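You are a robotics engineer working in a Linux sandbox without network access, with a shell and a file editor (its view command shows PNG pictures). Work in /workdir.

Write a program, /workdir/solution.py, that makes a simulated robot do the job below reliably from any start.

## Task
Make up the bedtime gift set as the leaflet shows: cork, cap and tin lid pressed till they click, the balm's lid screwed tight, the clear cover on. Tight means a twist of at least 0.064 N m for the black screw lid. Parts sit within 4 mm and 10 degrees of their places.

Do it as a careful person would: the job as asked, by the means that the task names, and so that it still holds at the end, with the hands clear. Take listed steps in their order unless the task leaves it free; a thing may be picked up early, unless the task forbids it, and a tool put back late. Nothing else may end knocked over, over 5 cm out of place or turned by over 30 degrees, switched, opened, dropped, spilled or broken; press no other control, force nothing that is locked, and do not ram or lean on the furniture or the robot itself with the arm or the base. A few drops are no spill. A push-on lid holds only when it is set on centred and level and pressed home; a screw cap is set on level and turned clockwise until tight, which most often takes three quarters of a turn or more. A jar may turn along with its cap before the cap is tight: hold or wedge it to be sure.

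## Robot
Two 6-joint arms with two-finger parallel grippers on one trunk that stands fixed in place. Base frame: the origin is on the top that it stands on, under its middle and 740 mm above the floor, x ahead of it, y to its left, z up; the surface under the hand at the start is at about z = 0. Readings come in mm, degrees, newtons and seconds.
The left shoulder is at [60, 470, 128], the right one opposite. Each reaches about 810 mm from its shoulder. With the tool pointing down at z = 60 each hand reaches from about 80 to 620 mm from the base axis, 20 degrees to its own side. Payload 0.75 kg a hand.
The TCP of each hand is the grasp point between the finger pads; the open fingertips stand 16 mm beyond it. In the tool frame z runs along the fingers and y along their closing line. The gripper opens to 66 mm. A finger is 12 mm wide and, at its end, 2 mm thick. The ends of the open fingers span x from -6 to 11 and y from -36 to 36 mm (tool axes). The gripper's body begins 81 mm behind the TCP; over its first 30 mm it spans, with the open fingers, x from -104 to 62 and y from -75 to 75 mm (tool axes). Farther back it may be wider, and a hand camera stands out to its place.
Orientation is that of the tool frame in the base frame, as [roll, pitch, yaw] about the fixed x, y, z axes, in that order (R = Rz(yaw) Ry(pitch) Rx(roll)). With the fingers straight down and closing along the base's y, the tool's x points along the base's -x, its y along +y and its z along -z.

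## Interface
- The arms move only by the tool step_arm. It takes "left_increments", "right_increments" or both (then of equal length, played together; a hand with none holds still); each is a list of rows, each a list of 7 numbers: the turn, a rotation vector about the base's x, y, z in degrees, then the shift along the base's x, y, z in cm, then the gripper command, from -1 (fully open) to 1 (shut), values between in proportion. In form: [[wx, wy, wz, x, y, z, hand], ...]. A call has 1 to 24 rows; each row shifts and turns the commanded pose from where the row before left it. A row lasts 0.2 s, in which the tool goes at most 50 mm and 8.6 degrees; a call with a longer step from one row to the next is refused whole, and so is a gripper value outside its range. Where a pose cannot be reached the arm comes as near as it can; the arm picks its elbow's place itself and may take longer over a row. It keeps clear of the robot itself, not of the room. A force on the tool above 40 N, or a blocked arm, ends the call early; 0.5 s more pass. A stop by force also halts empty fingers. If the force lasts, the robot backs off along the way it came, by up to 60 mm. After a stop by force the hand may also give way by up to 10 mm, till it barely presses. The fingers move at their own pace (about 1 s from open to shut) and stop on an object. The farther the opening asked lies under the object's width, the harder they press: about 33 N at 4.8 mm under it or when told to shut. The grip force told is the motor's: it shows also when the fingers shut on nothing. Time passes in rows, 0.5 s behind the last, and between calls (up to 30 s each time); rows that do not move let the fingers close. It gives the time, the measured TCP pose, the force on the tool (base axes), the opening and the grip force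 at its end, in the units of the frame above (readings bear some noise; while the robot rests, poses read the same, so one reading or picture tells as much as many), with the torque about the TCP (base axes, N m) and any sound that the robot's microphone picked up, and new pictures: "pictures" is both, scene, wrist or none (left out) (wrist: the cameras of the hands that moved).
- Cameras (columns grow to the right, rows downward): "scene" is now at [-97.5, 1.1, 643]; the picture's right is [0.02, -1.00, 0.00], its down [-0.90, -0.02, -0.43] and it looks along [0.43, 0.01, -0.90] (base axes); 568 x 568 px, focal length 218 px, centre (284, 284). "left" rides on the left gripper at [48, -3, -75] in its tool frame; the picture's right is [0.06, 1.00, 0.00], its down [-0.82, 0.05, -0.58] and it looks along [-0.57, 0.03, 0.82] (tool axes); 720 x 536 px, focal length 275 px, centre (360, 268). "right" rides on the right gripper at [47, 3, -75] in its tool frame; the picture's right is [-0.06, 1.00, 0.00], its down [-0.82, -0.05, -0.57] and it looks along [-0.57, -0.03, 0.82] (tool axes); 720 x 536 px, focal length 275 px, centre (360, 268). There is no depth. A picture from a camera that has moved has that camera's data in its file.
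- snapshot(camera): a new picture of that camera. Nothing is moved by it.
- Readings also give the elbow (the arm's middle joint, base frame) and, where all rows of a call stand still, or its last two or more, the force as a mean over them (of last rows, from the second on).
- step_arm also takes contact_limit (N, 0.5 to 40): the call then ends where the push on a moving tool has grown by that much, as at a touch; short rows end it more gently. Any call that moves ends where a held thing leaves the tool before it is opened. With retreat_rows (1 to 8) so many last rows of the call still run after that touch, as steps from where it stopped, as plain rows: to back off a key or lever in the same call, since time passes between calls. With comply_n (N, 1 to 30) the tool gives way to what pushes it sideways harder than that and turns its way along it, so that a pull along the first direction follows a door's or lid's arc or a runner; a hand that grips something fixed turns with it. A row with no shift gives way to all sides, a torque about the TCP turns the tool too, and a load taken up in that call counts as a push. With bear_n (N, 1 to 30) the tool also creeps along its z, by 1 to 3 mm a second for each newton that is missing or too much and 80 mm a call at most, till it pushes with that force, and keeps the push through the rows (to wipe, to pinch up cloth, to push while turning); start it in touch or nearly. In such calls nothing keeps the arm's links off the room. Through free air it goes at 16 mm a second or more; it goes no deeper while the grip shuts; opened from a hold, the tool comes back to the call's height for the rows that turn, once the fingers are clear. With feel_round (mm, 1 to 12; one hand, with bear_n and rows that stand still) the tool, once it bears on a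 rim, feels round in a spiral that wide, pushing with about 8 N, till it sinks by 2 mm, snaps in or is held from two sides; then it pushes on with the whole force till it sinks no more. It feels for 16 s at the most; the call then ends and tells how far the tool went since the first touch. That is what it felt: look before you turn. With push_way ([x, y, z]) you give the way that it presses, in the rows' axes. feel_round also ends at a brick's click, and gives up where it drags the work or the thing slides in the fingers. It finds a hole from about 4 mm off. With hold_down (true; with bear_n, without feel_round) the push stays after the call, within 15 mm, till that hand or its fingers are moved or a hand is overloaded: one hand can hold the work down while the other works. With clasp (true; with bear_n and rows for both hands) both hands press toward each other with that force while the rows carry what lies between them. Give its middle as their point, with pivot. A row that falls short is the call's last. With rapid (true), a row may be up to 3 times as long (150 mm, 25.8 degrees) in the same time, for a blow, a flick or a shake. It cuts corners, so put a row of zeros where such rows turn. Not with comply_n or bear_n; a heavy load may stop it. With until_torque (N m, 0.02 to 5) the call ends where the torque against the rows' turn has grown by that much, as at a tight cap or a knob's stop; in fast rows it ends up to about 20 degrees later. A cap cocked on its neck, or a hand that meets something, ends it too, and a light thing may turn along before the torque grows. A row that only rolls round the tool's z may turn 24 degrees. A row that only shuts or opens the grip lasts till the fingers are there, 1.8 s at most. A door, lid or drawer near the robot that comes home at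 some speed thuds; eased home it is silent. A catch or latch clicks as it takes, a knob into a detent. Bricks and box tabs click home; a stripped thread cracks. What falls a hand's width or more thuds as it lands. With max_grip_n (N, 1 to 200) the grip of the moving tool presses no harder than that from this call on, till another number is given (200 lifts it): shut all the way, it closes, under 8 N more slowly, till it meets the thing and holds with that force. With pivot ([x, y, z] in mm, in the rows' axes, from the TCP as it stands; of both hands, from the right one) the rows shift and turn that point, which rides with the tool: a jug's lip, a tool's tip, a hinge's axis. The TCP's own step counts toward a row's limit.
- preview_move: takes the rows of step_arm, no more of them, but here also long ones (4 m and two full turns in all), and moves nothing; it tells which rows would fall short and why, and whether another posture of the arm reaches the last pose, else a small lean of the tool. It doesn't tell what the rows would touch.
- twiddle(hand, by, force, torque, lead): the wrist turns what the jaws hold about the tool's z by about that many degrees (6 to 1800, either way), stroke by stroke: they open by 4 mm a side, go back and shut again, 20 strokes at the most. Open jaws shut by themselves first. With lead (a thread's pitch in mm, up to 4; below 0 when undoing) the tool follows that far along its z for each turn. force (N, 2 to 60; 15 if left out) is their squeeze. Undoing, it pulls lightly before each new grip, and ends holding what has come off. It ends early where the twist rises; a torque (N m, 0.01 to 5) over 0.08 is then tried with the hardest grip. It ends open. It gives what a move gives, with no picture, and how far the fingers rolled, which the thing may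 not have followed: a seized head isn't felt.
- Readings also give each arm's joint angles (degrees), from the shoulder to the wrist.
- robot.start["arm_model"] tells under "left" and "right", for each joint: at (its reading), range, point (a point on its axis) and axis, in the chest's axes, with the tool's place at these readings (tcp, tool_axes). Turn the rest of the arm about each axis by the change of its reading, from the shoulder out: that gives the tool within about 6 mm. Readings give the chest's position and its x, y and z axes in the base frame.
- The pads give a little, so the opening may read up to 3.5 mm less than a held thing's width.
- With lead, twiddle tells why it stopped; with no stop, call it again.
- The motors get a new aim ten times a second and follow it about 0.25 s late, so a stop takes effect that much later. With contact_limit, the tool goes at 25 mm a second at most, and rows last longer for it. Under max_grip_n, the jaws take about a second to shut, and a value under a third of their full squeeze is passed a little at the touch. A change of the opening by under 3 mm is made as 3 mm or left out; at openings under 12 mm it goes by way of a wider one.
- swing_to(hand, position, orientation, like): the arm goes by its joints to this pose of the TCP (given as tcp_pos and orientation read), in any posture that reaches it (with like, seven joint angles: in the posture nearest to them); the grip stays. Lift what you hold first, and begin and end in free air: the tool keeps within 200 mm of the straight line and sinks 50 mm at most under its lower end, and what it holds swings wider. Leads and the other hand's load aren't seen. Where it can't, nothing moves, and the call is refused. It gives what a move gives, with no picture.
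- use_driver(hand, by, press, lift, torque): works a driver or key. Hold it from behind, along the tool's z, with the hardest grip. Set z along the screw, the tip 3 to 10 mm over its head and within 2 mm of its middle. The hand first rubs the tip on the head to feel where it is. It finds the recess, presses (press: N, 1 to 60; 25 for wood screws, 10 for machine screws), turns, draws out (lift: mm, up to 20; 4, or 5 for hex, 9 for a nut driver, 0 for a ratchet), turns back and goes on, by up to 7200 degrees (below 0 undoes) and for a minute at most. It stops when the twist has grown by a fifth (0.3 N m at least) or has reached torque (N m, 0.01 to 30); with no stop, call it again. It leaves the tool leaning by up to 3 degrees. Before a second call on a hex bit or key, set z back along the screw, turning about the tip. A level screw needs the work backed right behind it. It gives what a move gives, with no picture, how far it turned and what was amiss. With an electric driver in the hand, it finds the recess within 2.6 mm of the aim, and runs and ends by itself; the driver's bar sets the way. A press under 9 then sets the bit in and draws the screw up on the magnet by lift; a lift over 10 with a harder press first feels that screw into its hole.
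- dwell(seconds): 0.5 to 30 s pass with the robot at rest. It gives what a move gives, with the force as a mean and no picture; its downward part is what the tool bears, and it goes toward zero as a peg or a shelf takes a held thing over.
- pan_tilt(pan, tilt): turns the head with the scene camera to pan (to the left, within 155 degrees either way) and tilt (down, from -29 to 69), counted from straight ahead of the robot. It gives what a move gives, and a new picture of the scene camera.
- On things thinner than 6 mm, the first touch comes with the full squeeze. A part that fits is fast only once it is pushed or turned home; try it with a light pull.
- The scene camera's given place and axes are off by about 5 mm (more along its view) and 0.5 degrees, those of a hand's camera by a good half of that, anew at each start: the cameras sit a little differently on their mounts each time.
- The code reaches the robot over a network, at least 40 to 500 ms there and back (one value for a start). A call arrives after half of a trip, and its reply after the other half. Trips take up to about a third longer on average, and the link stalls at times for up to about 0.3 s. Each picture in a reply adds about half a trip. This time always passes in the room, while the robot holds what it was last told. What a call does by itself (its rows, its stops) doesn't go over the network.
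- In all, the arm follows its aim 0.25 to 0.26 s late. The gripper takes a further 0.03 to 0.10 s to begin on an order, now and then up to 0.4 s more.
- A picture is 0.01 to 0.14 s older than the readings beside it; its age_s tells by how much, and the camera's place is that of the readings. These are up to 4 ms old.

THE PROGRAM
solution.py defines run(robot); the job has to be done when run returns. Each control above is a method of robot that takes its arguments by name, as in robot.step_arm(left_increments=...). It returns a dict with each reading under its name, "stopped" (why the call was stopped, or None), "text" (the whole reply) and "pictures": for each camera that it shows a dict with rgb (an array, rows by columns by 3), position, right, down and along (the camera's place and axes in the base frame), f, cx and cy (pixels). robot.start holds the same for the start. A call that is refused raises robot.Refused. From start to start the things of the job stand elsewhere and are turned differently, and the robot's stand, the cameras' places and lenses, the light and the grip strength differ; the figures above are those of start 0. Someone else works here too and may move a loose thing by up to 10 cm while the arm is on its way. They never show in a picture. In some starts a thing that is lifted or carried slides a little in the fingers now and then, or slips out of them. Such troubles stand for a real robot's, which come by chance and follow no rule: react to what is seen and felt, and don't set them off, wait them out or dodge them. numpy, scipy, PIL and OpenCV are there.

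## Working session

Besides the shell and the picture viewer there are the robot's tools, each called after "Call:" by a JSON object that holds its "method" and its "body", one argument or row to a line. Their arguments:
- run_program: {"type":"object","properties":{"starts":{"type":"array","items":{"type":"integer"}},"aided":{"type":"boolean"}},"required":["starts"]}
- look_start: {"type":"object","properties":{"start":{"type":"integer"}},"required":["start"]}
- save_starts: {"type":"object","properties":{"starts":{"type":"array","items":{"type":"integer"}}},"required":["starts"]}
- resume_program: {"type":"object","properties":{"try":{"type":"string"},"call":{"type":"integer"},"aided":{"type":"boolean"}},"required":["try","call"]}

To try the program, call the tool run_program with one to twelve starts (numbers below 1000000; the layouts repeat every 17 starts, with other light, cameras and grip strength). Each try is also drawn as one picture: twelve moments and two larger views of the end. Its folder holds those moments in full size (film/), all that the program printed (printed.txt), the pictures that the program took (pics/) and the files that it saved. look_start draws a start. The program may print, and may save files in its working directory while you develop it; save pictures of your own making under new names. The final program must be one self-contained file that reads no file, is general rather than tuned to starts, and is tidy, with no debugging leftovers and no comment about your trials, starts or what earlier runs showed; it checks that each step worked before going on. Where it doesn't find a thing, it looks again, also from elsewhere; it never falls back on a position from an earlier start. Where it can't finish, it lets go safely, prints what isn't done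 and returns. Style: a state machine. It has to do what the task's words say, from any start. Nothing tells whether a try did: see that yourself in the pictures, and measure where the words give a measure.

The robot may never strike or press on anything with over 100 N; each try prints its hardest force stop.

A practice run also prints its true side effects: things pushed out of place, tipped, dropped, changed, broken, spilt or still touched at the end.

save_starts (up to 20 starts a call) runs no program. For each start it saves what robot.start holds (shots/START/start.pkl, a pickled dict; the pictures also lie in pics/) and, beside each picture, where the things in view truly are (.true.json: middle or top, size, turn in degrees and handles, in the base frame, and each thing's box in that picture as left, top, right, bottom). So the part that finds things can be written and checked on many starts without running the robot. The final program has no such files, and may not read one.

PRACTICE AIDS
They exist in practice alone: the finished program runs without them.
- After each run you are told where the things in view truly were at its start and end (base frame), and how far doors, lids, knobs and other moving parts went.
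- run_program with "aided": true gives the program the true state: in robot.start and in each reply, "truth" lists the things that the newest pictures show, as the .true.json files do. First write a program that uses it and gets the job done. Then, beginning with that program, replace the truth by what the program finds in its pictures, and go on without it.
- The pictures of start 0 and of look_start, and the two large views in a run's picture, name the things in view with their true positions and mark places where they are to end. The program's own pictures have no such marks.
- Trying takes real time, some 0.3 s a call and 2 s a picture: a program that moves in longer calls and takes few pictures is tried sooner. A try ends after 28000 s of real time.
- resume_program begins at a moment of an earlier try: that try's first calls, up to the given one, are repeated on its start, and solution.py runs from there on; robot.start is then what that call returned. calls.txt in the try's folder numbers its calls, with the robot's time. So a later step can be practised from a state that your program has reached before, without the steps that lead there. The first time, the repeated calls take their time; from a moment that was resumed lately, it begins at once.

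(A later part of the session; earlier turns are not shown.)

```bash
cd /workdir; cat src/f_arm.py src/g_world.py
```

```text
# ---------------------------------------------------------------- moving an arm

PLAY = np.radians([0.2, 0.85, 0.48, 0.25, 0.3, 0.22])  # how far friction makes each joint trail
SAG = np.radians([0, 2.3, 1.1, 0, 0, 0])  # how far the arm's weight draws it, per metre of lever
STIFFNESS = np.array([62, 111, 144, 8, 54, 5.6]) * 1e3  # N mm per radian
SLACK = doubt(0.6, 0.2)  # what the arm's model leaves unexplained
SHOULDER, ROLL, FINE = 1, 5, [0, 3, 4, 5]
WIDEST = 66.0


class Trouble(Exception):
    """A step did not work out."""


class Arm:
    def __init__(self, robot, side, belief):
        self.robot, self.side, self.belief = robot, side, belief
        self.chain = Chain(robot.start, side)
        self.base = Shape([Solid(np.vstack([circle(r, z, *self.chain.shoulder[:2], n=16) for z in (0, top)]))
                           for r, top in ((92, 135), (45, 330))])
        errors = np.radians([1.3, 0.6, 0.6, 2.3, 2.3, 2.3, 0.01, 1.5, 1.5, 2, 2, 0.01])
        self.joints = belief.put(Joints(self.chain), None, np.zeros(12), np.diag(errors ** 2))
        self.hand = belief.put(Body(), self.joints, np.eye(4), SLACK)
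        self.fingers = belief.put(Part("fingers", None), self.hand, np.eye(4), doubt(0.4, 0.1))
        self.sounds = ""
        self.read(robot.start)
        mount = inv(self.reading) @ camera_pose(robot.start["pictures"][side])
        self.camera = belief.put(Body(), self.hand, mount, doubt(2.5, 0.25))
        self.bias, self.way = np.zeros(6), np.zeros(6)
        self.opening = WIDEST
        self.load = None
        self.let_drift()

    def read(self, reply):
        self.reply = reply
        self.sounds += " " + str(reply.get("heard") or "")
        turned = Rotation.from_euler("xyz", reply[self.side + "_orientation"], degrees=True)
        self.reading = frame(turned.as_matrix(), reply[self.side + "_tcp_pos"])
        angles = np.radians(reply[self.side + "_joint angles"])[JOINTS]
        exact = self.chain.inverse(self.reading, angles)
        self.q = angles if exact is None else exact
        self.belief.fade(self.hand, np.exp(-norm(self.q - self.joints.q)), SLACK)
        self.joints.read(self.q)
        self.width = reply[self.side + "_grip_width"]
        self.squeeze = reply[self.side + "_gripper_force"]
        self.fingers.looks = fingers(round(self.width))
        elbow, wrist = reply[self.side + "_elbow"], apply(self.reading, self.chain.wrist)
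        hand = np.vstack([oblong(166, 150, z, x=-21) for z in (-81, -120)] + [oblong(20, 80, 16)])
        self.links = Shape([self.base.solids[0], bar(self.chain.shoulder, elbow, 45), bar(elbow, wrist, 45),
                            bar(wrist, apply(self.reading, (0, 0, -100)), 45), Solid(apply(self.reading, hand))])

    def pose(self):
        return self.hand.pose()

    def solve(self, goal, near=None, margin=4.0):
        """The readings of the joints at which the hand truly has that pose, or None."""
        goal = goal @ inv(self.hand.value)
        if self.chain.stretch(goal) > 0.995:
            return None
        q = self.chain.inverse(goal, self.posture(goal) if near is None else near)
        if q is None:
            return None
        if near is None:
            q = wrap(q, 2 * np.pi)
        q = q - self.joints.error_at(q)
        low, high = self.chain.limits.T
        return q if np.degrees(np.minimum(q - low, high - q)).min() > margin else None

    def posture(self, goal):
        """Roughly the joint angles for the goal, with the elbow up and the wrist bent down."""
        q = np.radians([0, 20, 70, 0, 80, 0.0])
        x, y, _ = apply(goal, self.chain.wrist) - self.chain.shoulder
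        q[0] = np.arctan2(y, x) * np.sign(self.chain.axes[0, 2])
        T, J = self.chain.forward(q)
        q[ROLL] = np.radians(yaw_of(inv(T) @ goal)) * np.sign(J[3:, ROLL] @ T[:3, 2])
        return q

    def rates(self, point):
        """How a point that rides with the hand shifts and turns per radian of each joint."""
        T, J = self.joints.forward()
        return np.vstack([J[:3] + np.cross(J[3:].T, point - T[:3, 3]).T, J[3:]])

    def let_drift(self):
        """The commanded pose is no longer known, except that it is near the measured one."""
        self.command, self.aim, self.adrift = self.reading, self.q, True

    def anchor(self):
        """In free air: makes the commanded pose known again."""
        if self.adrift:
            orientation = Rotation.from_matrix(self.command[:3, :3]).as_euler("xyz", degrees=True)
            try:
                self.read(self.robot.swing_to(
                    hand=self.side, position=self.command[:3, 3].tolist(), orientation=orientation.tolist(),
                    like=self.reply[self.side + "_joint angles"]))
            except self.robot.Refused:
                note("anchor refused")  #D
                return
            self.adrift = False

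    def play(self, aims, hold=0, look=False):
        """Sends joint aims, one a row."""
        rows, grip = [], 1 - 2 * self.opening / WIDEST
        for aim in aims:
            pose = self.chain.forward(aim)[0]
            step = gap(pose, self.command)
            count = int(max(norm(step[:3]) / 48, np.degrees(norm(step[3:])) / 8.4)) + 1
            rows += [[*np.degrees(step[3:] / count).tolist(), *(step[:3] / 10 / count).tolist(), grip]] * count
            self.command, self.aim = pose, aim
        rows += [[0, 0, 0, 0, 0, 0, grip]] * hold
        for first in range(0, len(rows), 24):
            pictures = "wrist" if look and first + 24 >= len(rows) else "none"
            self.read(self.robot.step_arm(**{self.side + "_increments": rows[first:first + 24]},
                                          pictures=pictures))
            short = any(key.startswith(self.side + " hand out of reach") for key in self.reply)
            if self.reply["stopped"] or short:
                self.let_drift()
                raise Trouble(f"the {self.side} arm stopped: {self.reply['stopped'] or 'out of reach'}")

    def rest(self, q):
        """The aim that holds the joints at q with no help from friction."""
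        return q + SAG * self.joints.levers_at(q) + self.bias

    def lead(self, path):
        """The aims that draw the joints along the path against their friction."""
        aims, turned, last = [], np.zeros(6), self.q.copy()
        for q in path:
            going = np.abs(q - last) > np.radians(0.05)
            way = np.where(going, np.sign(q - last), self.way)
            turned = turned * (way == self.way) + np.abs(q - last) * going
            self.way, last = way, np.where(going, q, last)
            aims.append(self.rest(q) + way * PLAY)
        return aims, turned

    def follow(self, poses, look=False, free=True, shake=0.0):
        """Goes through the poses, one a row. In free air it learns how far the joints trail."""
        path, q = [], self.q
        for pose in poses:
            q = self.solve(pose, q, margin=1.0)
            if q is None:
                raise Trouble(f"the {self.side} arm cannot reach where it has to go")
            path.append(q)
        aims, turned = self.lead(path)
        if shake:
            aims += [aims[-1], *shaken(self.rest(q), shake)]
            turned[FINE], self.way = np.inf, np.zeros(6)
        self.play(aims, 1, look)
        if free:
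            self.bias += np.minimum(turned / np.radians(1.0), 0.8) * np.clip(q - self.q, -0.02, 0.02)

    def line(self, start, goal, pace):
        """Poses on the straight way, at most pace mm apart, that ease in at the goal."""
        way = gap(goal, start)
        count = int(max(norm(way[:3]) / pace, np.degrees(norm(way[3:])) / 5)) + 1
        return [nudge(start, way * share) for share in eased(count)]

    def go(self, goal, pace=20, **options):
        self.follow(self.line(self.pose(), goal, pace), **options)

    def correct(self, error, look=False):
        """Adds the hand's error to the command, which creeps up on the goal without overshoot."""
        self.play([self.aim + np.linalg.lstsq(self.joints.forward()[1], error, rcond=1e-5)[0]], 1, look)

    def trim(self, point, error, shake, look=False):
        """Takes out a point's level error and its yaw with the joints that follow small orders."""
        weights = np.array([10, 10, 0, 60, 60, 1000])
        aim = self.aim.copy()
        aim[FINE] += np.linalg.lstsq(self.rates(point)[:, FINE] * weights[:, None],
                                     error * weights, rcond=None)[0]
        self.play(shaken(aim, shake), 1, look)

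    def sink(self, point, depth, wiggle=0.0, look=False):
        """Lowers the point by the shoulder alone, which keeps it on a known arc."""
        rate = self.rates(point)[2, SHOULDER]
        first = self.rest(self.q)[SHOULDER] - np.sign(rate) * PLAY[SHOULDER]
        aims = np.tile(self.aim, (int(depth / 2) + 2, 1))
        aims[:, SHOULDER] = first - np.linspace(0, depth, len(aims)) / rate
        aims[:-1, ROLL] += np.radians(wiggle) * (-1) ** np.arange(len(aims) - 1)
        self.way[SHOULDER] = -np.sign(rate)
        self.play(aims, 1, look)

    def bear(self, q, point, force):
        """From the joint angles q, at which the point touches, presses straight down."""
        give = -force * self.rates(point)[2] / STIFFNESS
        aim = self.rest(q) + give + PLAY * np.tanh(give / PLAY)
        self.play([self.aim + (aim - self.aim) * share for share in (0.33, 0.67, 1)], 1)

    def set_fingers(self, opening, look=False):
        self.opening = float(np.clip(opening, 0, WIDEST))
        self.play([], 3, look)

    def view(self):
        """A picture from where the hand is now."""
        pictures = self.reply.get("pictures") or {}
        if self.side not in pictures:
            pictures = self.robot.snapshot(camera=self.side)["pictures"]
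        return View(pictures[self.side], self.camera)


def eased(count):
    """Shares of a way in count even steps, of which the last is cut into two."""
    return [k / count for k in range(1, count)] + [1 - 0.3 / count, 1.0]


def shaken(aim, degrees):
    """The aim with a jerk of the hand's roll, which frees the light joints from friction."""
    return [aim, aim + np.radians(degrees) * np.eye(6)[ROLL], aim]


# ---------------------------------------------------------------- keeping track of the things

FOUND, SURE = 0.5, 0.85  # levels of trust
FLATS = {"packaging board": BOARD_TOP, "goods board": BOARD_TOP, "box": FLOOR, "foam": FOAM_TOP}
BOARDS = ("packaging board", "goods board")


def on_plane(mm, degrees):
    return doubt((mm, mm, 0), (0, 0, degrees))


def covers(part, points):
    """Which points lie over or under the part."""
    local = apply(inv(part.pose()), points)[..., :2]
    if not part.shape.period:
        return np.linalg.norm(local, axis=-1) < part.shape.radius
    return (np.abs(local) < part.shape.corners[:, :2].max(0)).all(-1)


def rides_on(body, other):
    return body.parent is not None and (body.parent is other or rides_on(body.parent, other))


def weight(match):
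    """How far a match counts as a find: less if much of the thing is hidden."""
    return match.merit * min(1, 0.55 + 0.6 * match.seen)


class World:
    def __init__(self, robot):
        self.robot = robot
        self.belief = Belief()
        self.arms = {side: Arm(robot, side, self.belief) for side in ("left", "right")}
        self.head = Body()
        self.parts = {name: Part(name, SHAPES[name]) for name in TINTS}

    def present(self):
        return [part for part in self.parts.values() if part.trust]

    def scene(self, reply):
        picture = reply["pictures"]["scene"]
        self.belief.put(self.head, None, camera_pose(picture), doubt((5, 5, 8), 0.5))
        return View(picture, self.head)

    def blockers(self, view, *left_out):
        eye = view.camera.pose()
        things = [part for part in self.present() if part.name not in BOARDS and part not in left_out]
        things += [arm.fingers for arm in self.arms.values()]
        return ([(thing.looks, inv(thing.pose()) @ eye) for thing in things]
                + [(arm.base if arm.camera is view.camera else arm.links, eye) for arm in self.arms.values()])

    def laden(self, part):
        """The part and all that rides on it, and their shape as a whole."""
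        group = [part] + [other for other in self.present() if rides_on(other, part)]
        if len(group) == 1:
            return group, part.looks
        shapes = [member.looks.mapped(inv(part.pose()) @ member.pose()) for member in group]
        return group, Shape([solid for shape in shapes for solid in shape.solids],
                            [shape.marks for shape in shapes], 360)

    def match(self, view, part, extra=0):
        pose, covariance = self.belief.guess(part, view.camera)
        group, shape = self.laden(part) if part.name == "box" else ([part], part.looks)
        return view.match(shape, pose, covariance + extra, self.blockers(view, *group))

    def accept(self, view, part, match, slack=0.1):
        temper = np.linalg.inv(np.eye(6) + match.information @ doubt(slack, slack))
        self.belief.observe(part, view.camera, match.pose, temper @ match.information, temper @ match.pull)

    def fit(self, view, part, *doubts, least=0.45, slack=0.1):
        """Updates the part's pose from the view, allowing for the doubts if that fits better.

        Tells whether the part was there, or None if too little of it is in sight.
        """
        best, extra = self.match(view, part), 0
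        for wider in doubts:
            if best.merit < 0.8 and best.seen > 0.2:
                match = self.match(view, part, wider)
                if match.merit > best.merit + 0.07:
                    best, extra = match, wider
        good = best.support > least and best.seen > 0.12
        trace_fit(self, view, part, best, extra, good, least)  #D
        if good:
            self.belief.loosen(part, extra)
            self.accept(view, part, best, slack)
            return True
        return False if best.seen > 0.45 else None

    def scan(self, view, seek=True):
        """Checks the loose things near the camera, the clearest first, and seeks the doubtful ones."""
        eye = view.camera.pose()[:3, 3]
        near = [part for part in self.present() if not part.parent and part.name != "leaflet"
                and norm(part.pose()[:3, 3] - eye) < 520]
        for part in near:
            self.belief.loosen(part, on_plane(0.2, 0.1 * bool(part.shape.period)))
        for part in [part for part in near if not self.fit(view, part, least=0.72, slack=0.2)]:
            there = self.fit(view, part, on_plane(5, 4), slack=0.3)
            if there is False:
                part.trust = 0.0
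            if not there:
                near.remove(part)
        for part in near:
            part.trust += 0.3
        self.search(view, [part for part in self.parts.values()
                           if seek and part.trust < SURE and not part.parent and part.name != "leaflet"])
        return near

    def search(self, view, parts):
        """Seeks the parts all over the view; a better find replaces a doubtful one."""
        for group in ([p for p in parts if p.shape.radius > 50], [p for p in parts if p.shape.radius <= 50]):
            finds = {part: self.best_place(view, part) for part in group}
            while finds:
                part = max(finds, key=lambda p: weight(finds[p][0]))
                match, place = finds.pop(part)
                if weight(match) > max(FOUND, part.trust):
                    self.stand(part, place)
                    self.accept(view, part, match, 0.3)
                    part.trust = weight(match)
                    for other, (_, spot) in finds.items():
                        if spot is not None and norm(spot[:2, 3] - place[:2, 3]) < 40 + part.shape.radius:
                            finds[other] = self.best_place(view, other)

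    def best_place(self, view, part):
        group, shape = self.laden(part)
        blockers = self.blockers(view, *group)
        half = 45 if part.name == "leaflet" else shape.period / 2
        yaws = np.arange(-half, half, max(3, 300 / shape.radius)) if half else [0]
        tints = TINTS[part.name] if len(group) == 1 else (("purple", "pink"), 0.15)
        spread_of = np.sqrt(self.belief.guess(view.camera, None)[1].diagonal())
        tilt = 0.3 + np.degrees(spread_of[3:].max())
        loose = doubt((30, 30, 0.5 + spread_of[:3].max()), (tilt, tilt, 20))
        base, best, place = inv(view.camera.pose()), Match(None), None
        for pose in view.sweep(shape, tints, self.spots(view, group), yaws, blockers):
            match = view.match(shape, base @ pose, view.narrowed(shape, base @ pose, loose, 2.5), blockers)
            if match.seen > 0.35 and weight(match) > weight(best):
                best, place = match, pose
        trace_search(self, view, part, best)  #D
        return best, place

    def spots(self, view, group):
        """The free places in view where the group's first part could stand."""
        size = group[0].shape.radius
        others = [other for other in self.present() if other not in group]
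        flats = [other for other in others if other.name in FLATS and group[0].name not in BOARDS
                 and other.shape.radius > size]
        levels = [0] + [flat.pose()[2, 3] + FLATS[flat.name] for flat in flats]
        found = []
        for level in {round(level) for level in levels}:
            spots = view.floor(level, 3 if size < 50 else 4)
            under = np.array([np.ones(len(spots))] + [covers(flat, spots) for flat in flats])
            found.append(spots[np.round((under.T * levels).max(1)) == level])
        spots = np.vstack(found)
        spots = spots[(np.abs(spots[:, :2] - (350, 0)) < (350 if size > 200 else 280, 600)).all(1)]
        for other in others:
            if other not in flats and (group[0].name in BOARDS) <= (other.name in BOARDS):
                spots = spots[~covers(other, spots)]
        return spots

    def stand(self, part, pose):
        """Sets the part down; one without a front is taken to face the way the goods board does."""
        board = self.parts["goods board"]
        if board.trust and not part.shape.period:
            pose = pose @ turn("z", yaw_of(board.pose()))
        self.belief.put(part, None, pose, doubt((30, 30, 0.4), (0.1, 0.1, 20 * bool(part.shape.period))))

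    def terrain(self, *left_out):
        solids = [apply(part.pose(), solid.corners) for part in self.parts.values()
                  if part.value is not None and part not in left_out for solid in part.shape.bulk]
        return Terrain(solids + [solid.corners for arm in self.arms.values() for solid in arm.base.solids])


class Terrain:
    """The height of whatever stands on the table, on a grid."""

    CELL, CORNER = 2.0, np.array([-200.0, -800.0])

    def __init__(self, solids):
        self.maps = {0: np.zeros((800, 550), np.float32)}
        for corners in sorted(solids, key=lambda c: c[:, 2].max()):
            outline = cv2.convexHull(np.int32((corners[:, :2] - self.CORNER) / self.CELL * 16))
            cv2.fillConvexPoly(self.maps[0], outline, float(corners[:, 2].max()), shift=4)

    def headroom(self, points, margin):
        """How far the points stay above everything within that margin of them."""
        if margin not in self.maps:
            cells = 2 * round(margin / self.CELL) + 1
            disc = cv2.getStructuringElement(cv2.MORPH_ELLIPSE, (cells, cells))
            self.maps[margin] = cv2.dilate(self.maps[0], disc)
        x, y = np.clip(np.round((points[:, :2] - self.CORNER) / self.CELL), 0, (549, 799)).astype(int).T
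        return (points[:, 2] - self.maps[margin][y, x]).min()

    def room(self, points):
        """The widest of a few margins that the points keep; 0 if they keep none."""
        return max([0] + [m for m in (2, 4, 8, 12) if self.headroom(points, m) > min(m, 2)])


def between(a, b, count):
    return np.linspace(np.array(a, float), np.array(b, float), count)


@lru_cache(maxsize=None)
def hand_points(opening):
    """Points on the underside of a hand, in the tool frame."""
    rails = [between(a, b, 12) for a, b in (
        ((8, 0, 17), (20, 6, -45)), ((8, 2.3, 17), (20, 29, -45)),
        ((-1, 0, 17), (-24, 6, -45)), ((-1, 2.3, 17), (-24, 29, -45)))]
    finger = np.vstack(rails + [[(x, y, -55) for x in (-25, 0, 22) for y in (15, 30, 40)]])
    finger = finger + (0, opening / 2, 0)
    body = [(x, y, -81) for x in np.linspace(-104, 62, 12) for y in np.linspace(-75, 75, 11)]
    camera = [(x, y, -70) for x in (37, 57) for y in (-12, 12)]
    return np.vstack([finger, finger * (1, -1, 1), body, camera])
```

```bash
cd /workdir; cat src/h_plan.py; cat dev/trace.py dev/main.py dev/ld.py dev/lg.sh build.sh
```

```text
# ---------------------------------------------------------------- choosing grips and ways

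PAD = 3.0  # the middle of the finger pads, along the tool's x
ALL_ROUND = range(-180, 180, 15)
SQUARE = (0, 90, 180, -90)


class Fit:
    """Where a part belongs, and how it is held on its way there.

    It ends at place on its host, which it first meets entry mm above that. The fingers close on
    the point, depth mm beyond the TCP, to squeeze mm under its width; widths gives that width for
    each yaw that the hand may have. closure names the state that makes a lid fast.
    """

    def __init__(self, host, place, entry, point, widths, depth=10.0, squeeze=7.0, soft=False, closure=None):
        self.host, self.place, self.entry = host, shift(*place), entry
        self.point, self.depth, self.squeeze = point, depth, squeeze
        self.widths = widths if isinstance(widths, dict) else dict.fromkeys(ALL_ROUND, widths)
        self.soft, self.closure = soft, closure


def in_foam(name, height, widths):
    return Fit("foam", (*HOLES[name], 0), FOAM_TOP, (0, 0, height), widths)


def on_top(host, place, entry, height, width, closure="press", **options):
    return Fit(host, (0, 0, place), entry, (0, 0, height), width, 12.5, closure=closure, **options)


# The leaflet's steps, in their order.
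FITS = {
    "foam": Fit("box", (0, 0, FLOOR), BOX_TOP - FLOOR, (32.7, 31.5, 10.5), {2.7: 26, -177.3: 26},
                squeeze=8, soft=True),
    "salts jar": in_foam("salts jar", 36, 42),
    "mist bottle": in_foam("mist bottle", 48, 32),
    "candle tin": in_foam("candle tin", 32, 50),
    "tin lid": on_top("candle tin", 40, 8, 7.5, 52),
    "spray cap": on_top("mist bottle", 70, 12.3, 13, 25),
    "cork": on_top("salts jar", 56.2, 7.8, 14.5, 36, squeeze=4.5, soft=True),
    "tea caddy": in_foam("tea caddy", 40, {0: 28, 180: 28, 90: 40, -90: 40}),
    "balm jar": in_foam("balm jar", 31, dict.fromkeys(SQUARE, 36)),
    "screw lid": on_top("balm jar", 37.2, 7.3, 7.5, 34, "screw"),
    "green roll-on": in_foam("green roll-on", 52, 21.5),
    "purple roll-on": in_foam("purple roll-on", 52, 21.5),
    "cover": Fit("box", (0, 0, FLOOR), BOX_TOP - FLOOR, (0, 0, 110.5), {90: 20, -90: 20}),
}


def raised(pose, height):
    return shift(0, 0, height) @ pose


def underside(shape):
    """Points that stand for the shape when it is carried over other things."""
    low, high = shape.corners.min(0), shape.corners.max(0)
    if shape.radius < 40:
        return shape.corners
    return np.array([(x, y, 0) for x in np.linspace(low[0], high[0], 9)
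                     for y in np.linspace(low[1], high[1], 13)])


class Plan:
    """hold: the hand's pose on the part; spin: the part's yaw in its place."""

    def __init__(self, arm, hold, spin, width):
        self.arm, self.hold, self.spin, self.width = arm, hold, spin, width
        self.opening = min(width + 17, WIDEST)


def plan_transfer(world, arm, part, shunned):
    """The best way for this arm to hold the part, other than the shunned ones; None if there is none."""
    fit = FITS[part.name]
    terrain = world.terrain(part)
    seat = world.parts[fit.host].pose() @ fit.place
    turning = fit.closure == "screw"
    options = []
    for yaw, width in fit.widths.items():
        for lean in (0,) if turning else (0, 7, 14, 21, 28, 35, -7, -14, -21, -28):
            hold = (upright(*fit.point, yaw) @ turn("y", -lean) @ DOWN
                    @ shift(-1.0 if turning else -PAD, 0, -fit.depth))
            pick = part.pose() @ hold
            at_pick = terrain.room(apply(pick, hand_points(Plan(arm, hold, 0, width).opening)))
            if not at_pick or arm.chain.stretch(raised(pick, 90)) > 0.985:
                continue
            tried = sum(plan.arm is arm and norm(motion(hold, plan.hold)[3:]) < 0.3 for plan in shunned)
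            for spin in wrap(np.arange(0, 360, part.shape.period or 15)):
                place = seat @ turn("z", spin) @ hold
                stretch = arm.chain.stretch(raised(place, fit.entry + 40))
                at_place = stretch < 0.985 and terrain.room(apply(place, hand_points(width + 8)))
                if at_place:
                    label_astray = (fit.host == "foam") * (5 * (spin != 0) + abs(spin) / 45)
                    cost = (abs(lean) / 7 + 12 / at_pick + 12 / at_place + 60 * max(0, stretch - 0.94)
                            + 0.7 * (awkward(arm, pick) + awkward(arm, place)) + label_astray + 3 * tried)
                    options.append((cost, pick, place, Plan(arm, hold, spin, width)))
    for cost, pick, place, plan in sorted(options, key=lambda option: option[0])[:80]:
        if all(arm.solve(pose, margin=10) is not None for pose in (pick, place)):
            note("plan", arm.side, part.name, "cost", cost, "yaw", yaw_of(pick @ DOWN), yaw_of(place @ DOWN), "lean", tilt_of(pick @ DOWN), "spin", plan.spin, "stretch", arm.chain.stretch(place))  #D
            return plan
    return None


def awkward(arm, pose):
    """0 with the hand's camera on the side of the shoulder, 2 with it on the far side."""
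    out = pose[:2, 3] - arm.chain.shoulder[:2]
    return 1 + pose[:2, 0] @ out / norm(out) / max(norm(pose[:2, 0]), 0.3)


def overlook(arm, spot, height):
    """A pose from which the hand's camera sees that spot."""
    x, y = out = np.asarray(spot[:2]) - arm.chain.shoulder[:2]
    at = arm.chain.shoulder[:2] + out * np.clip(norm(out), 230, 540) / norm(out)
    return within_reach(arm, upright(*at, height, np.degrees(np.arctan2(y, x))) @ DOWN)


def within_reach(arm, pose):
    """The pose, with the fingers leaning outward if the arm is too short otherwise."""
    out = np.r_[pose[:2, 3] - arm.chain.shoulder[:2], 0]
    lean = np.r_[0, 0, 0, np.cross(out, (0, 0, 1)) / norm(out) * np.radians(2)]
    for _ in range(25):
        if arm.chain.stretch(pose) < 0.988:
            break
        pose = nudge(pose, lean)
    return pose


def route(world, arm, goal):
    """Poses that lead up, over everything in the way and down to the goal."""
    start, end = arm.pose(), arm.solve(goal)
    if end is None:
        raise Trouble(f"the {arm.side} arm cannot reach where it has to go")
    first, last = (q + arm.joints.error_at(q) for q in (arm.q, end))
    way = gap(goal, start)
    turned = max(norm(way[3:]), abs((last - first)[[0, 5]] @ (1, -1)) if abs(last[5] - first[5]) > 2 else 0)
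    count = int(max(norm(way[:2]) / 36, np.degrees(turned) / 7)) + 1
    shares = np.array([0] + eased(count))
    poses = [frame(arm.chain.forward(first + (last - first) * s)[0][:3, :3], start[:3, 3] + way[:3] * s)
             for s in shares]
    points = hand_points(round(max(arm.width, arm.opening)))
    if arm.load:
        points = np.vstack([points, apply(arm.load.value, underside(arm.load.shape))])
    terrain = world.terrain(arm.load)
    needed = np.array([p[2, 3] + max(0, 16 - terrain.headroom(apply(p, points), 18)) for p in poses])
    heights = np.minimum(np.maximum.accumulate(needed), np.maximum.accumulate(needed[::-1])[::-1])
    heights = np.maximum(heights, np.maximum(np.r_[heights[0], heights[:-1]], np.r_[heights[1:], heights[-1]]) - 12)
    heights = np.max(heights[:, None] - 30 * np.abs(np.subtract.outer(*[np.arange(len(poses))] * 2)), axis=0)
    over = [within_reach(arm, raised(p, h - p[2, 3])) for p, h in zip(poses, heights)]
    up = arm.line(start, over[0], 22) if heights[0] > start[2, 3] + 2 else []
    down = arm.line(over[-1], goal, 22) if heights[-1] > goal[2, 3] + 2 else [goal]
    return up + over[1:] + down


# ---------------------------------------------------------------- DEV
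import pickle, time
np.set_printoptions(precision=2, suppress=True, linewidth=200, sign=' ')
DEV = dict(calls=0, t=0, shots={}, n=0)
TRUE = {'box':'purple gift box base','foam':'pink foam insert','salts jar':'bath salts jar','mist bottle':'pillow mist bottle','candle tin':'travel candle tin','purple roll-on':'purple roll-on oil','green roll-on':'green roll-on oil','balm jar':'square balm jar','tea caddy':'teal tea caddy','cork':'cork stopper','spray cap':'white spray cap','tin lid':'copper tin lid','screw lid':'black screw lid','cover':'clear gift cover','goods board':'gift goods board','packaging board':'gift packaging board','leaflet':'gift set leaflet'}


def note(*a):
    f = lambda x: f'{x:.2f}' if isinstance(x, (float, np.floating)) else str(x)
    with open('log.txt', 'a') as o:
        o.write(f"{DEV['calls']:3d} {DEV['t']:5.0f} " + ' '.join(map(f, a)) + '\n')


def deg6(d):
    return np.r_[d[:3], np.degrees(d[3:])]


def trace_state(job, state):
    if state in ('approach', 'carry', 'press', 'screw') and not job.troubles:
        checkpoint(job, state)
    note('STATE', state, job.part and job.part.name)
    if state == 'choose' and not job.part:
        for n, p in job.world.parts.items():
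            T = job.robot.pose(n)
            note('  map', n, f'{p.trust:.2f}', None if p.value is None else deg6(gap(p.pose(), T))[[0, 1, 2, 5]] if T is not None else p.pose()[:3, 3])


def trace_fit(world, view, part, m, extra, good, least):
    if m.seen < .12 or (least > .5 and not good):
        return
    pose = world.belief.guess(part, view.camera)[0]
    note(f"   fit {part.name} {'ok' if good else 'BAD'} s{m.support:.2f} v{m.seen:.2f} u{m.surprise:.0f}", 'wide' if np.any(extra) else '', deg6(motion(m.pose, pose)))
    trace_draw(world, view, part, m.pose, good)


def trace_search(world, view, part, m):
    note(f"   search {part.name} w{weight(m):.2f} s{m.support:.2f} v{m.seen:.2f}", '' if m.pose is None else (view.camera.pose() @ m.pose)[:3, 3]) if weight(m) > .3 else 0
    if weight(m) > .35: trace_draw(world, view, part, m.pose, weight(m) >= .5)


def trace_draw(world, view, part, pose, good):
    if not hasattr(view, 'canvas'):
        view.canvas = cv2.resize((255 * (view.rgb / 255.) ** .75).astype(np.uint8)[..., ::-1], None, fx=2, fy=2, interpolation=cv2.INTER_CUBIC)
        DEV['n'] += 1
        view.file = f"v{DEV['calls']:03d}_{DEV['n'] % 10}.jpg"
    pts = view.lines(part.looks, pose, world.blockers(view, *world.laden(part)[0]))[0]
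    for u in view.project(apply(pose, pts)) * 2 + .5:
        cv2.circle(view.canvas, tuple(np.int32(u * 16)), 16, (0, 255, 0) if good else (0, 0, 255), -1, cv2.LINE_AA, 4)
    cv2.imwrite(view.file, view.canvas, [cv2.IMWRITE_JPEG_QUALITY, 85])


class Spy:
    def __init__(s, robot):
        s.r = robot; s.start = robot.start; s.Refused = robot.Refused; s.truth = {}; s.see(robot.start)

    def see(s, r):
        for t in r.get('truth') or []:
            s.truth[t['name']] = t
        DEV['t'] = r.get('time_s', DEV['t'])

    def __getattr__(s, name):
        f = getattr(s.r, name)
        def g(*a, **k):
            r = f(*a, **k); DEV['calls'] += 1; s.see(r)
            with open('replies.pkl', 'ab') as o:
                pickle.dump((DEV['calls'], name, k, {q: v for q, v in r.items() if q != 'pictures'}), o)
            odd = {q: v for q, v in r.items() if v and not q.startswith(('left_', 'right_', 'chest', 'head', 'left joints', 'right joints')) and q not in ('pictures', 'text', 'truth', 'time_s', 'taken', 'stops so far')}
            if odd:
                note('!!', name, odd)
            return r
        return g

    def told(s, name):
        t = s.truth.get(TRUE[name])
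        return t and (t['centre'], t['yaw'], t['tilt'], t['foot_top_z'])

    def pose(s, name):
        t = s.truth.get(TRUE[name])
        return t and upright(*t['centre'][:2], t['foot_top_z'][0], wrap(t['yaw'] + 90, 180)) @ shift(-20.5 * (name == 'leaflet'), 0, 0)


def checkpoint(job, tag=''):
    arms = list(job.world.arms.values()); keep = [job.world.robot] + [a.reply for a in arms]
    job.world.robot = job.robot = None
    for a in arms:
        a.robot = None; a.reply = {k: v for k, v in a.reply.items() if k != 'pictures'}
    class P(pickle.Pickler):
        def reducer_override(self, o):
            return NotImplemented
        def persistent_id(self, o):
            if isinstance(o, type) and globals().get(o.__name__) is o: return 'class', o.__name__
            for n, sh in SHAPES.items():
                if o is sh: return 'shape', n
    import copyreg, io
    b = io.BytesIO(); P(b, 4).dump((job, DEV['calls']))
    open(f"state{DEV['calls']:03d}.pkl", 'wb').write(b.getvalue())
    job.world.robot = job.robot = keep[0]
    for a, r in zip(arms, keep[1:]):
        a.robot = keep[0]; a.reply = r
    note('CHECKPOINT', tag)


def restore(data, robot):
    import io
    class U(pickle.Unpickler):
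        def persistent_load(self, p):
            return globals()[p[1]] if p[0] == 'class' else SHAPES[p[1]] if p[0] == 'shape' else fingers(66)
    job, DEV['calls'] = U(io.BytesIO(data)).load()
    job.world.robot = job.robot = robot
    for a in job.world.arms.values():
        a.robot = robot
    return job


def run(robot):
    Job(Spy(robot)).run()
"""load a run's own code, checkpoints and pictures"""
import sys,pickle,json,glob,os,io,numpy as np,cv2
from k1 import replies
def code(path):
    G={'__name__':'sol'}; exec(compile(open(path).read(),path,'exec'),G); return G
class Replay:
    class Refused(Exception): pass
    def __init__(s,run): s.run=run; s.R={n:r for n,_,_,r in replies(run)}; s.calls={n:(name,k) for n,name,k,_ in replies(run)}; s.truth={}
    def pics(s):
        """call number -> {camera: file}"""
        files=sorted({os.path.basename(f)[:3] for f in glob.glob(f'/workdir/runs/{s.run}/pics/*.png')})[1:]; out={}; it=iter(files)
        return files
    def reply(s,n):
        r=dict(s.R[n]); r['pictures']={}
        for f in glob.glob(f'/workdir/runs/{s.run}/pics/{n:03d}_*.png'):
            p=json.load(open(f[:-3]+'json')); p['rgb']=cv2.imread(f)[...,::-1].copy(); r['pictures'][f[:-4].split('_')[-1]]=p
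        return r
def load(run,n,G=None):
    G=G or code(f'/workdir/runs/{run}/solution.py'); rb=Replay(run)
    job=G['restore'](open(f'/workdir/runs/{run}/state{n:03d}.pkl','rb').read(),rb)
    for k in ('note','trace_fit','trace_search'): G[k]=lambda *a:None
    return G,job,rb
#!/bin/bash
# lg.sh run from to [exclude regex]
awk -v a=$2 -v b=$3 '$1>=a && $1<=b' /workdir/runs/$1/log.txt | sed -E "s/\"[a-z]* joints allow a turn about the tool's z of\": \[[-0-9., ]*\],? ?//; s/'stops so far': '[^']*',? ?//; s/\(the readings are from.*//" | grep -v '{}$' | grep -Ev "${4:-XXXX}" | sed -E 's/ +/ /g; s/\[ /[/g; s/ \]/]/g' | cut -c1-${W:-170}
#!/bin/sh
# usage: build.sh [extra files]; concatenates src/*.py (and the extras) into solution.py
cd /workdir; cat src/*.py "$@" > solution.py
```

```bash
cd /workdir; cat src/i_job.py
```

```text
# ---------------------------------------------------------------- the job

ATTEMPTS = 7  # troubles that one part may bring before the job is given up
TIP = (3.4, 0, 17.06)  # the end of the shut fingers, in the tool frame


class Job:
    """A state machine: each state does one thing, checks it, and names the next state."""

    def __init__(self, robot):
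        self.robot = robot
        self.world = World(robot)
        self.to_do = list(FITS)
        self.arm = self.world.arms["left"]
        self.part = self.fit = self.plan = self.home = None
        self.shunned, self.troubles, self.fast = [], 0, False

    def run(self, state="survey"):
        while state:
            trace_state(self, state)  #D
            try:
                state = getattr(self, state)()
            except (Trouble, self.robot.Refused) as trouble:
                print(f"{state}: {trouble}")
                note("TROUBLE", state, trouble)  #D
                self.troubles += 1
                state = "recover" if self.troubles < ATTEMPTS else "finish" if self.troubles < ATTEMPTS + 3 else None
        print("Not done: " + ", ".join(self.to_do) if self.to_do else "The gift set is made up.")

    # ------------------------------------------------------------ states

    def survey(self):
        world = self.world
        for arm in world.arms.values():
            world.fit(arm.view(), arm.fingers)
        self.glance(self.robot.start, "box", *BOARDS)
        for arm in world.arms.values():
            world.scan(arm.view(), seek=False)
        for arm in world.arms.values():
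            self.park(arm)
        for tilt in (60, 45):
            if not world.parts["leaflet"].trust:
                self.glance(self.robot.pan_tilt(pan=0, tilt=tilt), "leaflet", "box", *BOARDS)
        for name in (*BOARDS, "box"):
            if world.parts[name].trust:
                for spot in around(world.parts[name], 0 if name == "box" else 55):
                    self.look_over(spot, 220 if name == "box" else 300)
        for name in ("box", *FITS):
            self.find(world.parts[name])
        return "choose"

    def choose(self):
        if not self.to_do:
            return "finish"
        self.part, self.fit = self.world.parts[self.to_do[0]], FITS[self.to_do[0]]
        self.shunned, self.troubles, self.fast = [], 0, False
        return "approach"

    def approach(self):
        """Hovers over the part, and makes sure that it and its neighbours are where they were."""
        world, part = self.world, self.part
        for _ in range(4):
            self.find(world.parts["box"])
            self.find(part)
            self.plan = self.choose_grip()
            arm = self.take_turn(self.plan.arm)
            arm.opening = self.plan.opening
            expected = part.pose()
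            self.travel(arm, raised(expected @ self.plan.hold, self.clearing() + 20))
            there = part in world.scan(arm.view())
            strayed = motion(part.pose(), expected)
            free = world.terrain(part).room(apply(part.pose() @ self.plan.hold, hand_points(arm.opening)))
            if there and free and norm(strayed[:3]) < 15 and norm(strayed[3:]) < 0.2:
                return "grasp"
        raise Trouble(f"the {part.name} is not where it seems to be")

    def grasp(self):
        world, arm, part, fit, plan = self.world, self.arm, self.part, self.fit, self.plan
        arm.go(raised(part.pose() @ plan.hold, 2), 12, look=True)
        if world.fit(arm.view(), part, on_plane(3, 3)) is False:
            part.trust = 0.0
            raise Trouble(f"the {part.name} is not between the fingers")
        for _ in range(5):
            error = gap(part.pose() @ plan.hold, arm.pose())
            note("grip err", deg6(error))  #D
            if norm(error[:3]) < 1.6:
                break
            arm.correct(error)
        self.home, middle = part.pose(), shift(*fit.point)
        planned = inv(plan.hold) @ middle
        astray = gap(inv(arm.pose()) @ self.home @ middle, planned) * (1, 0, 1, 0, 1, 0)
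        arm.set_fingers(plan.width - fit.squeeze)
        note("closed", arm.width, "of", plan.width, "force", arm.squeeze)  #D
        if not self.gripping():
            raise Trouble(f"the fingers have missed the {part.name}")
        world.belief.put(part, arm.hand, nudge(planned, astray) @ inv(middle), doubt(0, 0))
        world.belief.loosen(part, self.in_fingers(0.9, 2.5))
        arm.load, arm.sounds = part, ""
        arm.go(raised(arm.pose(), 25), 8, look=True)
        self.check_load(arm.view())
        note("in hand vs plan", deg6(motion(inv(part.value), plan.hold)), "width", arm.width)  #D
        return "carry"

    def carry(self):
        world, arm, box = self.world, self.arm, self.world.parts["box"]
        for _ in range(3):
            self.find(box)
            self.take_turn(arm)
            self.travel(arm, within_reach(arm, self.hand_for(self.fit.entry + 32)))
            view = arm.view()
            self.check_load(view)
            if self.check_host(view, on_plane(5, 2.5)):
                return "insert"
            box.trust = 0.0
        raise Trouble("the box is not where it seems to be")

    def insert(self):
        arm, entry = self.arm, self.fit.entry
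        for attempt in range(5):
            self.line_up()
            for depth, wiggle in ((self.offset()[2] - entry + 5, 0), (6, self.shake() / 2), (9, self.shake())):
                if self.offset()[2] > entry - 3:
                    arm.sink(self.part.pose()[:3, 3], depth, wiggle)
                    note("sunk", depth, deg6(self.offset()), arm.reply[arm.side + "_force"])  #D
            if self.offset()[2] < entry - 3:
                for beyond in (3, 8):
                    height = self.offset()[2]
                    if height > 1.2:
                        arm.follow([self.hand_for(h) for h in np.linspace(height, -beyond, 2 + int(height / 3))[1:]],
                                   look=True, free=False)
                        note("down", deg6(self.offset()), arm.reply[arm.side + "_force"])  #D
            view = arm.view()
            self.check_load(view)
            self.check_host(view, on_plane(2, 1))
            note("seen", deg6(self.offset()), "entry", entry, self.robot.told(self.part.name))  #D
            if self.seated():
                return "screw" if self.fit.closure == "screw" else "release"
        raise Trouble(f"the {self.part.name} does not go into its place")

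    def screw(self):
        arm = self.arm
        for _ in range(3):
            arm.read(self.robot.twiddle(hand=arm.side, by=720, force=20, torque=0.1, lead=2))
            arm.let_drift()
            note("TWIDDLE", arm.reply["text"][:700].replace("\n", " | "), deg6(self.offset()))  #D
            self.fast = "tight" in arm.reply["text"] or "rose" in arm.reply["text"]
            if self.fast:
                break
        return "release"

    def release(self):
        world, arm, part = self.world, self.arm, self.part
        self.let_go()
        world.belief.put(part, world.parts[self.fit.host], self.fit.place @ turn("z", self.plan.spin),
                         doubt((0.6, 0.6, 0.8 + bool(self.fit.closure)), (1, 1, 1.5 * bool(part.shape.period))))
        world.belief.loosen(world.parts["box"], on_plane(1, 0.5))
        return "inspect"

    def inspect(self):
        world, arm, part = self.world, self.arm, self.part
        self.travel(arm, within_reach(arm, raised(part.pose() @ self.plan.hold, self.clearing())))
        view = arm.view()
        self.check_host(view, on_plane(3, 1.5), itself=False)
        there = world.fit(view, part, doubt((2, 2, 8), (5, 5, 3 * bool(part.shape.period))))
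        note("RESULT", part.name, there, deg6(self.offset()), self.robot.told(part.name), "box", self.robot.told("box"))  #D
        self.fast = self.fast or "snap" in arm.sounds
        if there is False or not self.seated():
            world.belief.hand_over(part, None)
            part.trust *= bool(there)
            raise Trouble(f"the {part.name} does not sit in its place")
        if self.fit.closure == "press" and not self.fast:
            return "press"
        self.to_do.pop(0)
        return "choose"

    def press(self):
        """Presses a lid home with the ends of the shut fingers."""
        world, arm, part = self.world, self.arm, self.part
        facing = frame(arm.pose()[:3, :3]) @ shift(*-np.array(TIP))

        def top():
            return apply(part.pose(), (0, 0, part.shape.height))

        arm.set_fingers(0)
        arm.go(shift(*top() + (0, 0, 7)) @ facing, 8, shake=3)
        for _ in range(4):
            error = gap(shift(*top() + (0, 0, 5)) @ facing, arm.pose())
            note("tip err", deg6(error))  #D
            if norm(error[:2]) < 1.5:
                break
            arm.correct(error)
        arm.sink(top(), apply(arm.pose(), TIP)[2] - top()[2] + 4)
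        touching = arm.q
        note("touch", apply(arm.pose(), TIP) - top(), arm.reply[arm.side + "_force"])  #D
        try:
            for force in (8, 14, 19, 24, 28, 32, 36):
                if "snap" not in arm.sounds:
                    arm.bear(touching, apply(arm.pose(), TIP), force)
                    note("press", force, apply(arm.pose(), TIP) - top(), arm.reply[arm.side + "_force"], self.robot.told(part.name))  #D
        except Trouble:
            pass
        arm.bear(touching, top(), 0)
        world.belief.loosen(part, doubt((0.5, 0.5, 2), (1, 1, 0)))
        world.belief.loosen(world.parts["box"], on_plane(1, 0.5))
        arm.go(raised(arm.pose(), 15), 8)
        arm.opening = self.plan.opening
        if "snap" not in arm.sounds:
            raise Trouble(f"the {part.name} has not clicked")
        return "inspect"

    def recover(self):
        world, arm, part = self.world, self.arm, self.part
        if not part:
            return "survey"
        arm.play([], 1)
        if arm.load and not self.gripping():
            world.stand(part, upright(*part.pose()[:2, 3], 0))
            part.trust, part.looks, arm.load = 0.0, part.shape, None
        if arm.load and self.troubles % 2:
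            return "carry"
        if arm.load:
            self.put_back()
        elif self.plan:
            arm.set_fingers(max(arm.width, self.plan.opening))
        if part.parent:
            return "inspect"
        self.shunned += [self.plan] if self.plan else []
        return "approach"

    def finish(self):
        if self.arm.load:
            self.put_back()
        for arm in self.world.arms.values():
            self.park(arm)
        return None

    # ------------------------------------------------------------ looking

    def glance(self, reply, *names):
        """Seeks large things in a picture of the scene camera."""
        world = self.world
        view = world.scene(reply)
        for part in [world.parts[name] for name in names if not world.parts[name].trust]:
            world.search(view, [part])
            if part.trust:
                world.belief.loosen(part, on_plane(3, 1.5))
                part.trust = FOUND

    def look_over(self, spot, height):
        idle = [arm for arm in self.world.arms.values() if not arm.load]
        arm = self.take_turn(min(idle, key=lambda a: norm(a.chain.shoulder[:2] - spot)), keep=True)
        arm.opening = WIDEST
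        self.travel(arm, overlook(arm, spot, height))
        self.world.scan(arm.view())

    def find(self, part):
        """Looks from ever farther afield until the part shows."""
        last = around(part, 0) + around(part, 70) if part.value is not None else []
        places = [spot for other in self.world.present() if other.name in FLATS for spot in around(other, 80)]
        table = [np.array((x, y)) for y in (450, 150, -150, -450) for x in (200, 400)]
        for spot in last + places + table:
            if part.trust:
                return
            self.look_over(spot, 240)
        if not part.trust:
            raise Trouble(f"the {part.name} is not to be seen")

    def check_host(self, view, wider, itself=True):
        """Updates the box and what bears the part in it; tells whether the box is there."""
        world, host = self.world, self.world.parts[self.fit.host]
        there = world.fit(view, world.parts["box"], wider, slack=0.3 if host.parent else 0.1)
        for part in (world.parts["foam"], host if host.name not in FLATS else None):
            if part and part.parent and part is not self.part:
                world.belief.loosen(part, on_plane(0.3, 0.15 * bool(part.shape.period)))
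                world.fit(view, part)
        return there is not False

    def check_load(self, view):
        """Updates where the part sits in the fingers."""
        world, part = self.world, self.part
        if not self.gripping():
            raise Trouble(f"the {part.name} has slipped out")
        world.belief.loosen(part, self.in_fingers(0.15, 0.2))
        if self.fit.soft:
            self.gauge_squash(view)
        return world.fit(view, part, self.in_fingers(3, 5), self.in_fingers(7, 14))

    def gauge_squash(self, view):
        """A soft part looks narrower along the closing line: finds by how much."""
        part, grip = self.part, inv(self.part.value)

        def merit(scale):
            part.looks = part.shape.mapped(grip @ np.diag([1, scale, 1, 1]) @ inv(grip))
            return self.world.match(view, part).merit

        scale = (self.arm.width + 0.8) / self.plan.width
        for step in (0.018, 0.006):
            scale = max(scale + step * np.arange(-2, 3), key=merit)
        merit(scale)
        note("squash", round(scale * self.plan.width, 2), "width", self.arm.width)  #D

    # ------------------------------------------------------------ moving

    def travel(self, arm, goal, look=True):
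        arm.follow(route(self.world, arm, goal), look)
        if arm.adrift:
            arm.anchor()

    def parking(self, arm):
        x, y, _ = arm.chain.shoulder
        return overlook(arm, (x + 270, y - 70 * np.sign(y)), 260)

    def park(self, arm):
        if norm(arm.pose()[:3, 3] - self.parking(arm)[:3, 3]) > 40 or arm.adrift:
            self.travel(arm, self.parking(arm), look=False)

    def take_turn(self, arm, keep=False):
        """Gets the other arm out of this one's way."""
        for other in self.world.arms.values():
            if other is not arm:
                self.park(other)
        self.arm = self.arm if keep else arm
        return arm

    def choose_grip(self):
        where = self.part.pose()[:3, 3]
        for arm in sorted(self.world.arms.values(), key=lambda a: norm(a.chain.shoulder - where)):
            plan = plan_transfer(self.world, arm, self.part, self.shunned)
            if plan:
                return plan
        raise Trouble(f"no grip on the {self.part.name} leaves room for the hand")

    def line_up(self):
        """Brings the part just over its place, so that the shoulder's arc leads into it."""
        arm, part, entry = self.arm, self.part, self.fit.entry
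        large = part.shape.radius > 50
        if self.offset()[2] > entry + 20:
            arm.go(self.hand_for(entry + 14), 7)
        elif self.offset()[2] < entry + 8:
            arm.go(raised(arm.pose(), entry + 12 - self.offset()[2]), 7)
        arm.go(self.hand_for(entry + 4.5), 4, look=True, shake=self.shake())
        for attempt in range(9):
            if attempt < 2 or large:
                view = arm.view()
                self.check_load(view)
                self.check_host(view, on_plane(2, 1))
            error, point = -self.offset(), part.pose()[:3, 3]
            over, arc = -error[2] - entry, arm.rates(point)[:3, SHOULDER]
            error[:2] += over * arc[:2] / arc[2]
            error[5] *= bool(part.shape.period)
            note("hover", deg6(error), "over", over)  #D
            astray = norm(error[:2]) + abs(error[5]) * part.shape.radius * 0.7
            if not 1.0 < over < 9 or astray > 4:
                arm.go(self.hand_for(entry + 11), 4)
                arm.go(self.hand_for(entry + 4.5), 4, look=attempt < 1 or large, shake=self.shake())
            elif astray > (0.55 if large else 0.8):
                arm.trim(point, error, self.shake(), look=attempt < 1 or large)
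            else:
                return

    def let_go(self):
        arm, part = self.arm, self.part
        self.world.belief.hand_over(part, None)
        part.looks, arm.load = part.shape, None
        arm.set_fingers(self.plan.width + 9)

    def put_back(self):
        """Sets the part down where it was taken from."""
        arm, part = self.arm, self.part
        self.travel(arm, raised(self.home, 12) @ inv(part.value), look=False)
        arm.go(raised(self.home, -2) @ inv(part.value), 4, free=False)
        self.let_go()
        self.world.belief.put(part, None, self.home, doubt((3, 3, 0.5), (0.3, 0.3, 3)))

    # ------------------------------------------------------------ measures

    def seat(self):
        return self.world.parts[self.fit.host].pose() @ self.fit.place @ turn("z", self.plan.spin)

    def hand_for(self, height):
        """The hand's pose that has the part so high over its place."""
        return raised(self.seat(), height) @ inv(self.part.value)

    def offset(self):
        return gap(self.part.pose(), self.seat())

    def seated(self):
        """Whether the part is in its place; a lid that is not yet fast may stand proud."""
        offset = self.offset()
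        proud = self.fit.entry - 2.5 if self.fit.closure and not self.fast else 3.0
        slant = 8 if self.part.shape.radius < 50 else 2
        return norm(offset[:2]) < 3 and offset[2] < proud and np.degrees(norm(offset[3:5])) < slant

    def clearing(self):
        """How far the hand has to rise from its hold to be well clear of the part."""
        return self.part.shape.height - self.fit.point[2] + 32

    def shake(self):
        return 1.5 if self.part.shape.radius > 50 else 3.0

    def gripping(self):
        arm, width = self.arm, self.plan.width
        return arm.squeeze > 3.5 and -self.fit.squeeze - 2.5 < arm.width - width < 5

    def in_fingers(self, mm, degrees):
        """The doubt of the held part's pose, if it may have slid and turned so much in the fingers."""
        A = adjoint(inv(self.part.value) @ shift(PAD, 0, self.fit.depth))
        return A @ doubt((mm, 0.6 * mm, mm), (0.6 * degrees, degrees, 0.6 * degrees)) @ A.T


def around(part, apart):
    """The part's middle, or two spots so far before and behind it."""
    return [part.pose()[:2, 3] + (x, 0) for x in sorted({-apart, apart})]
```

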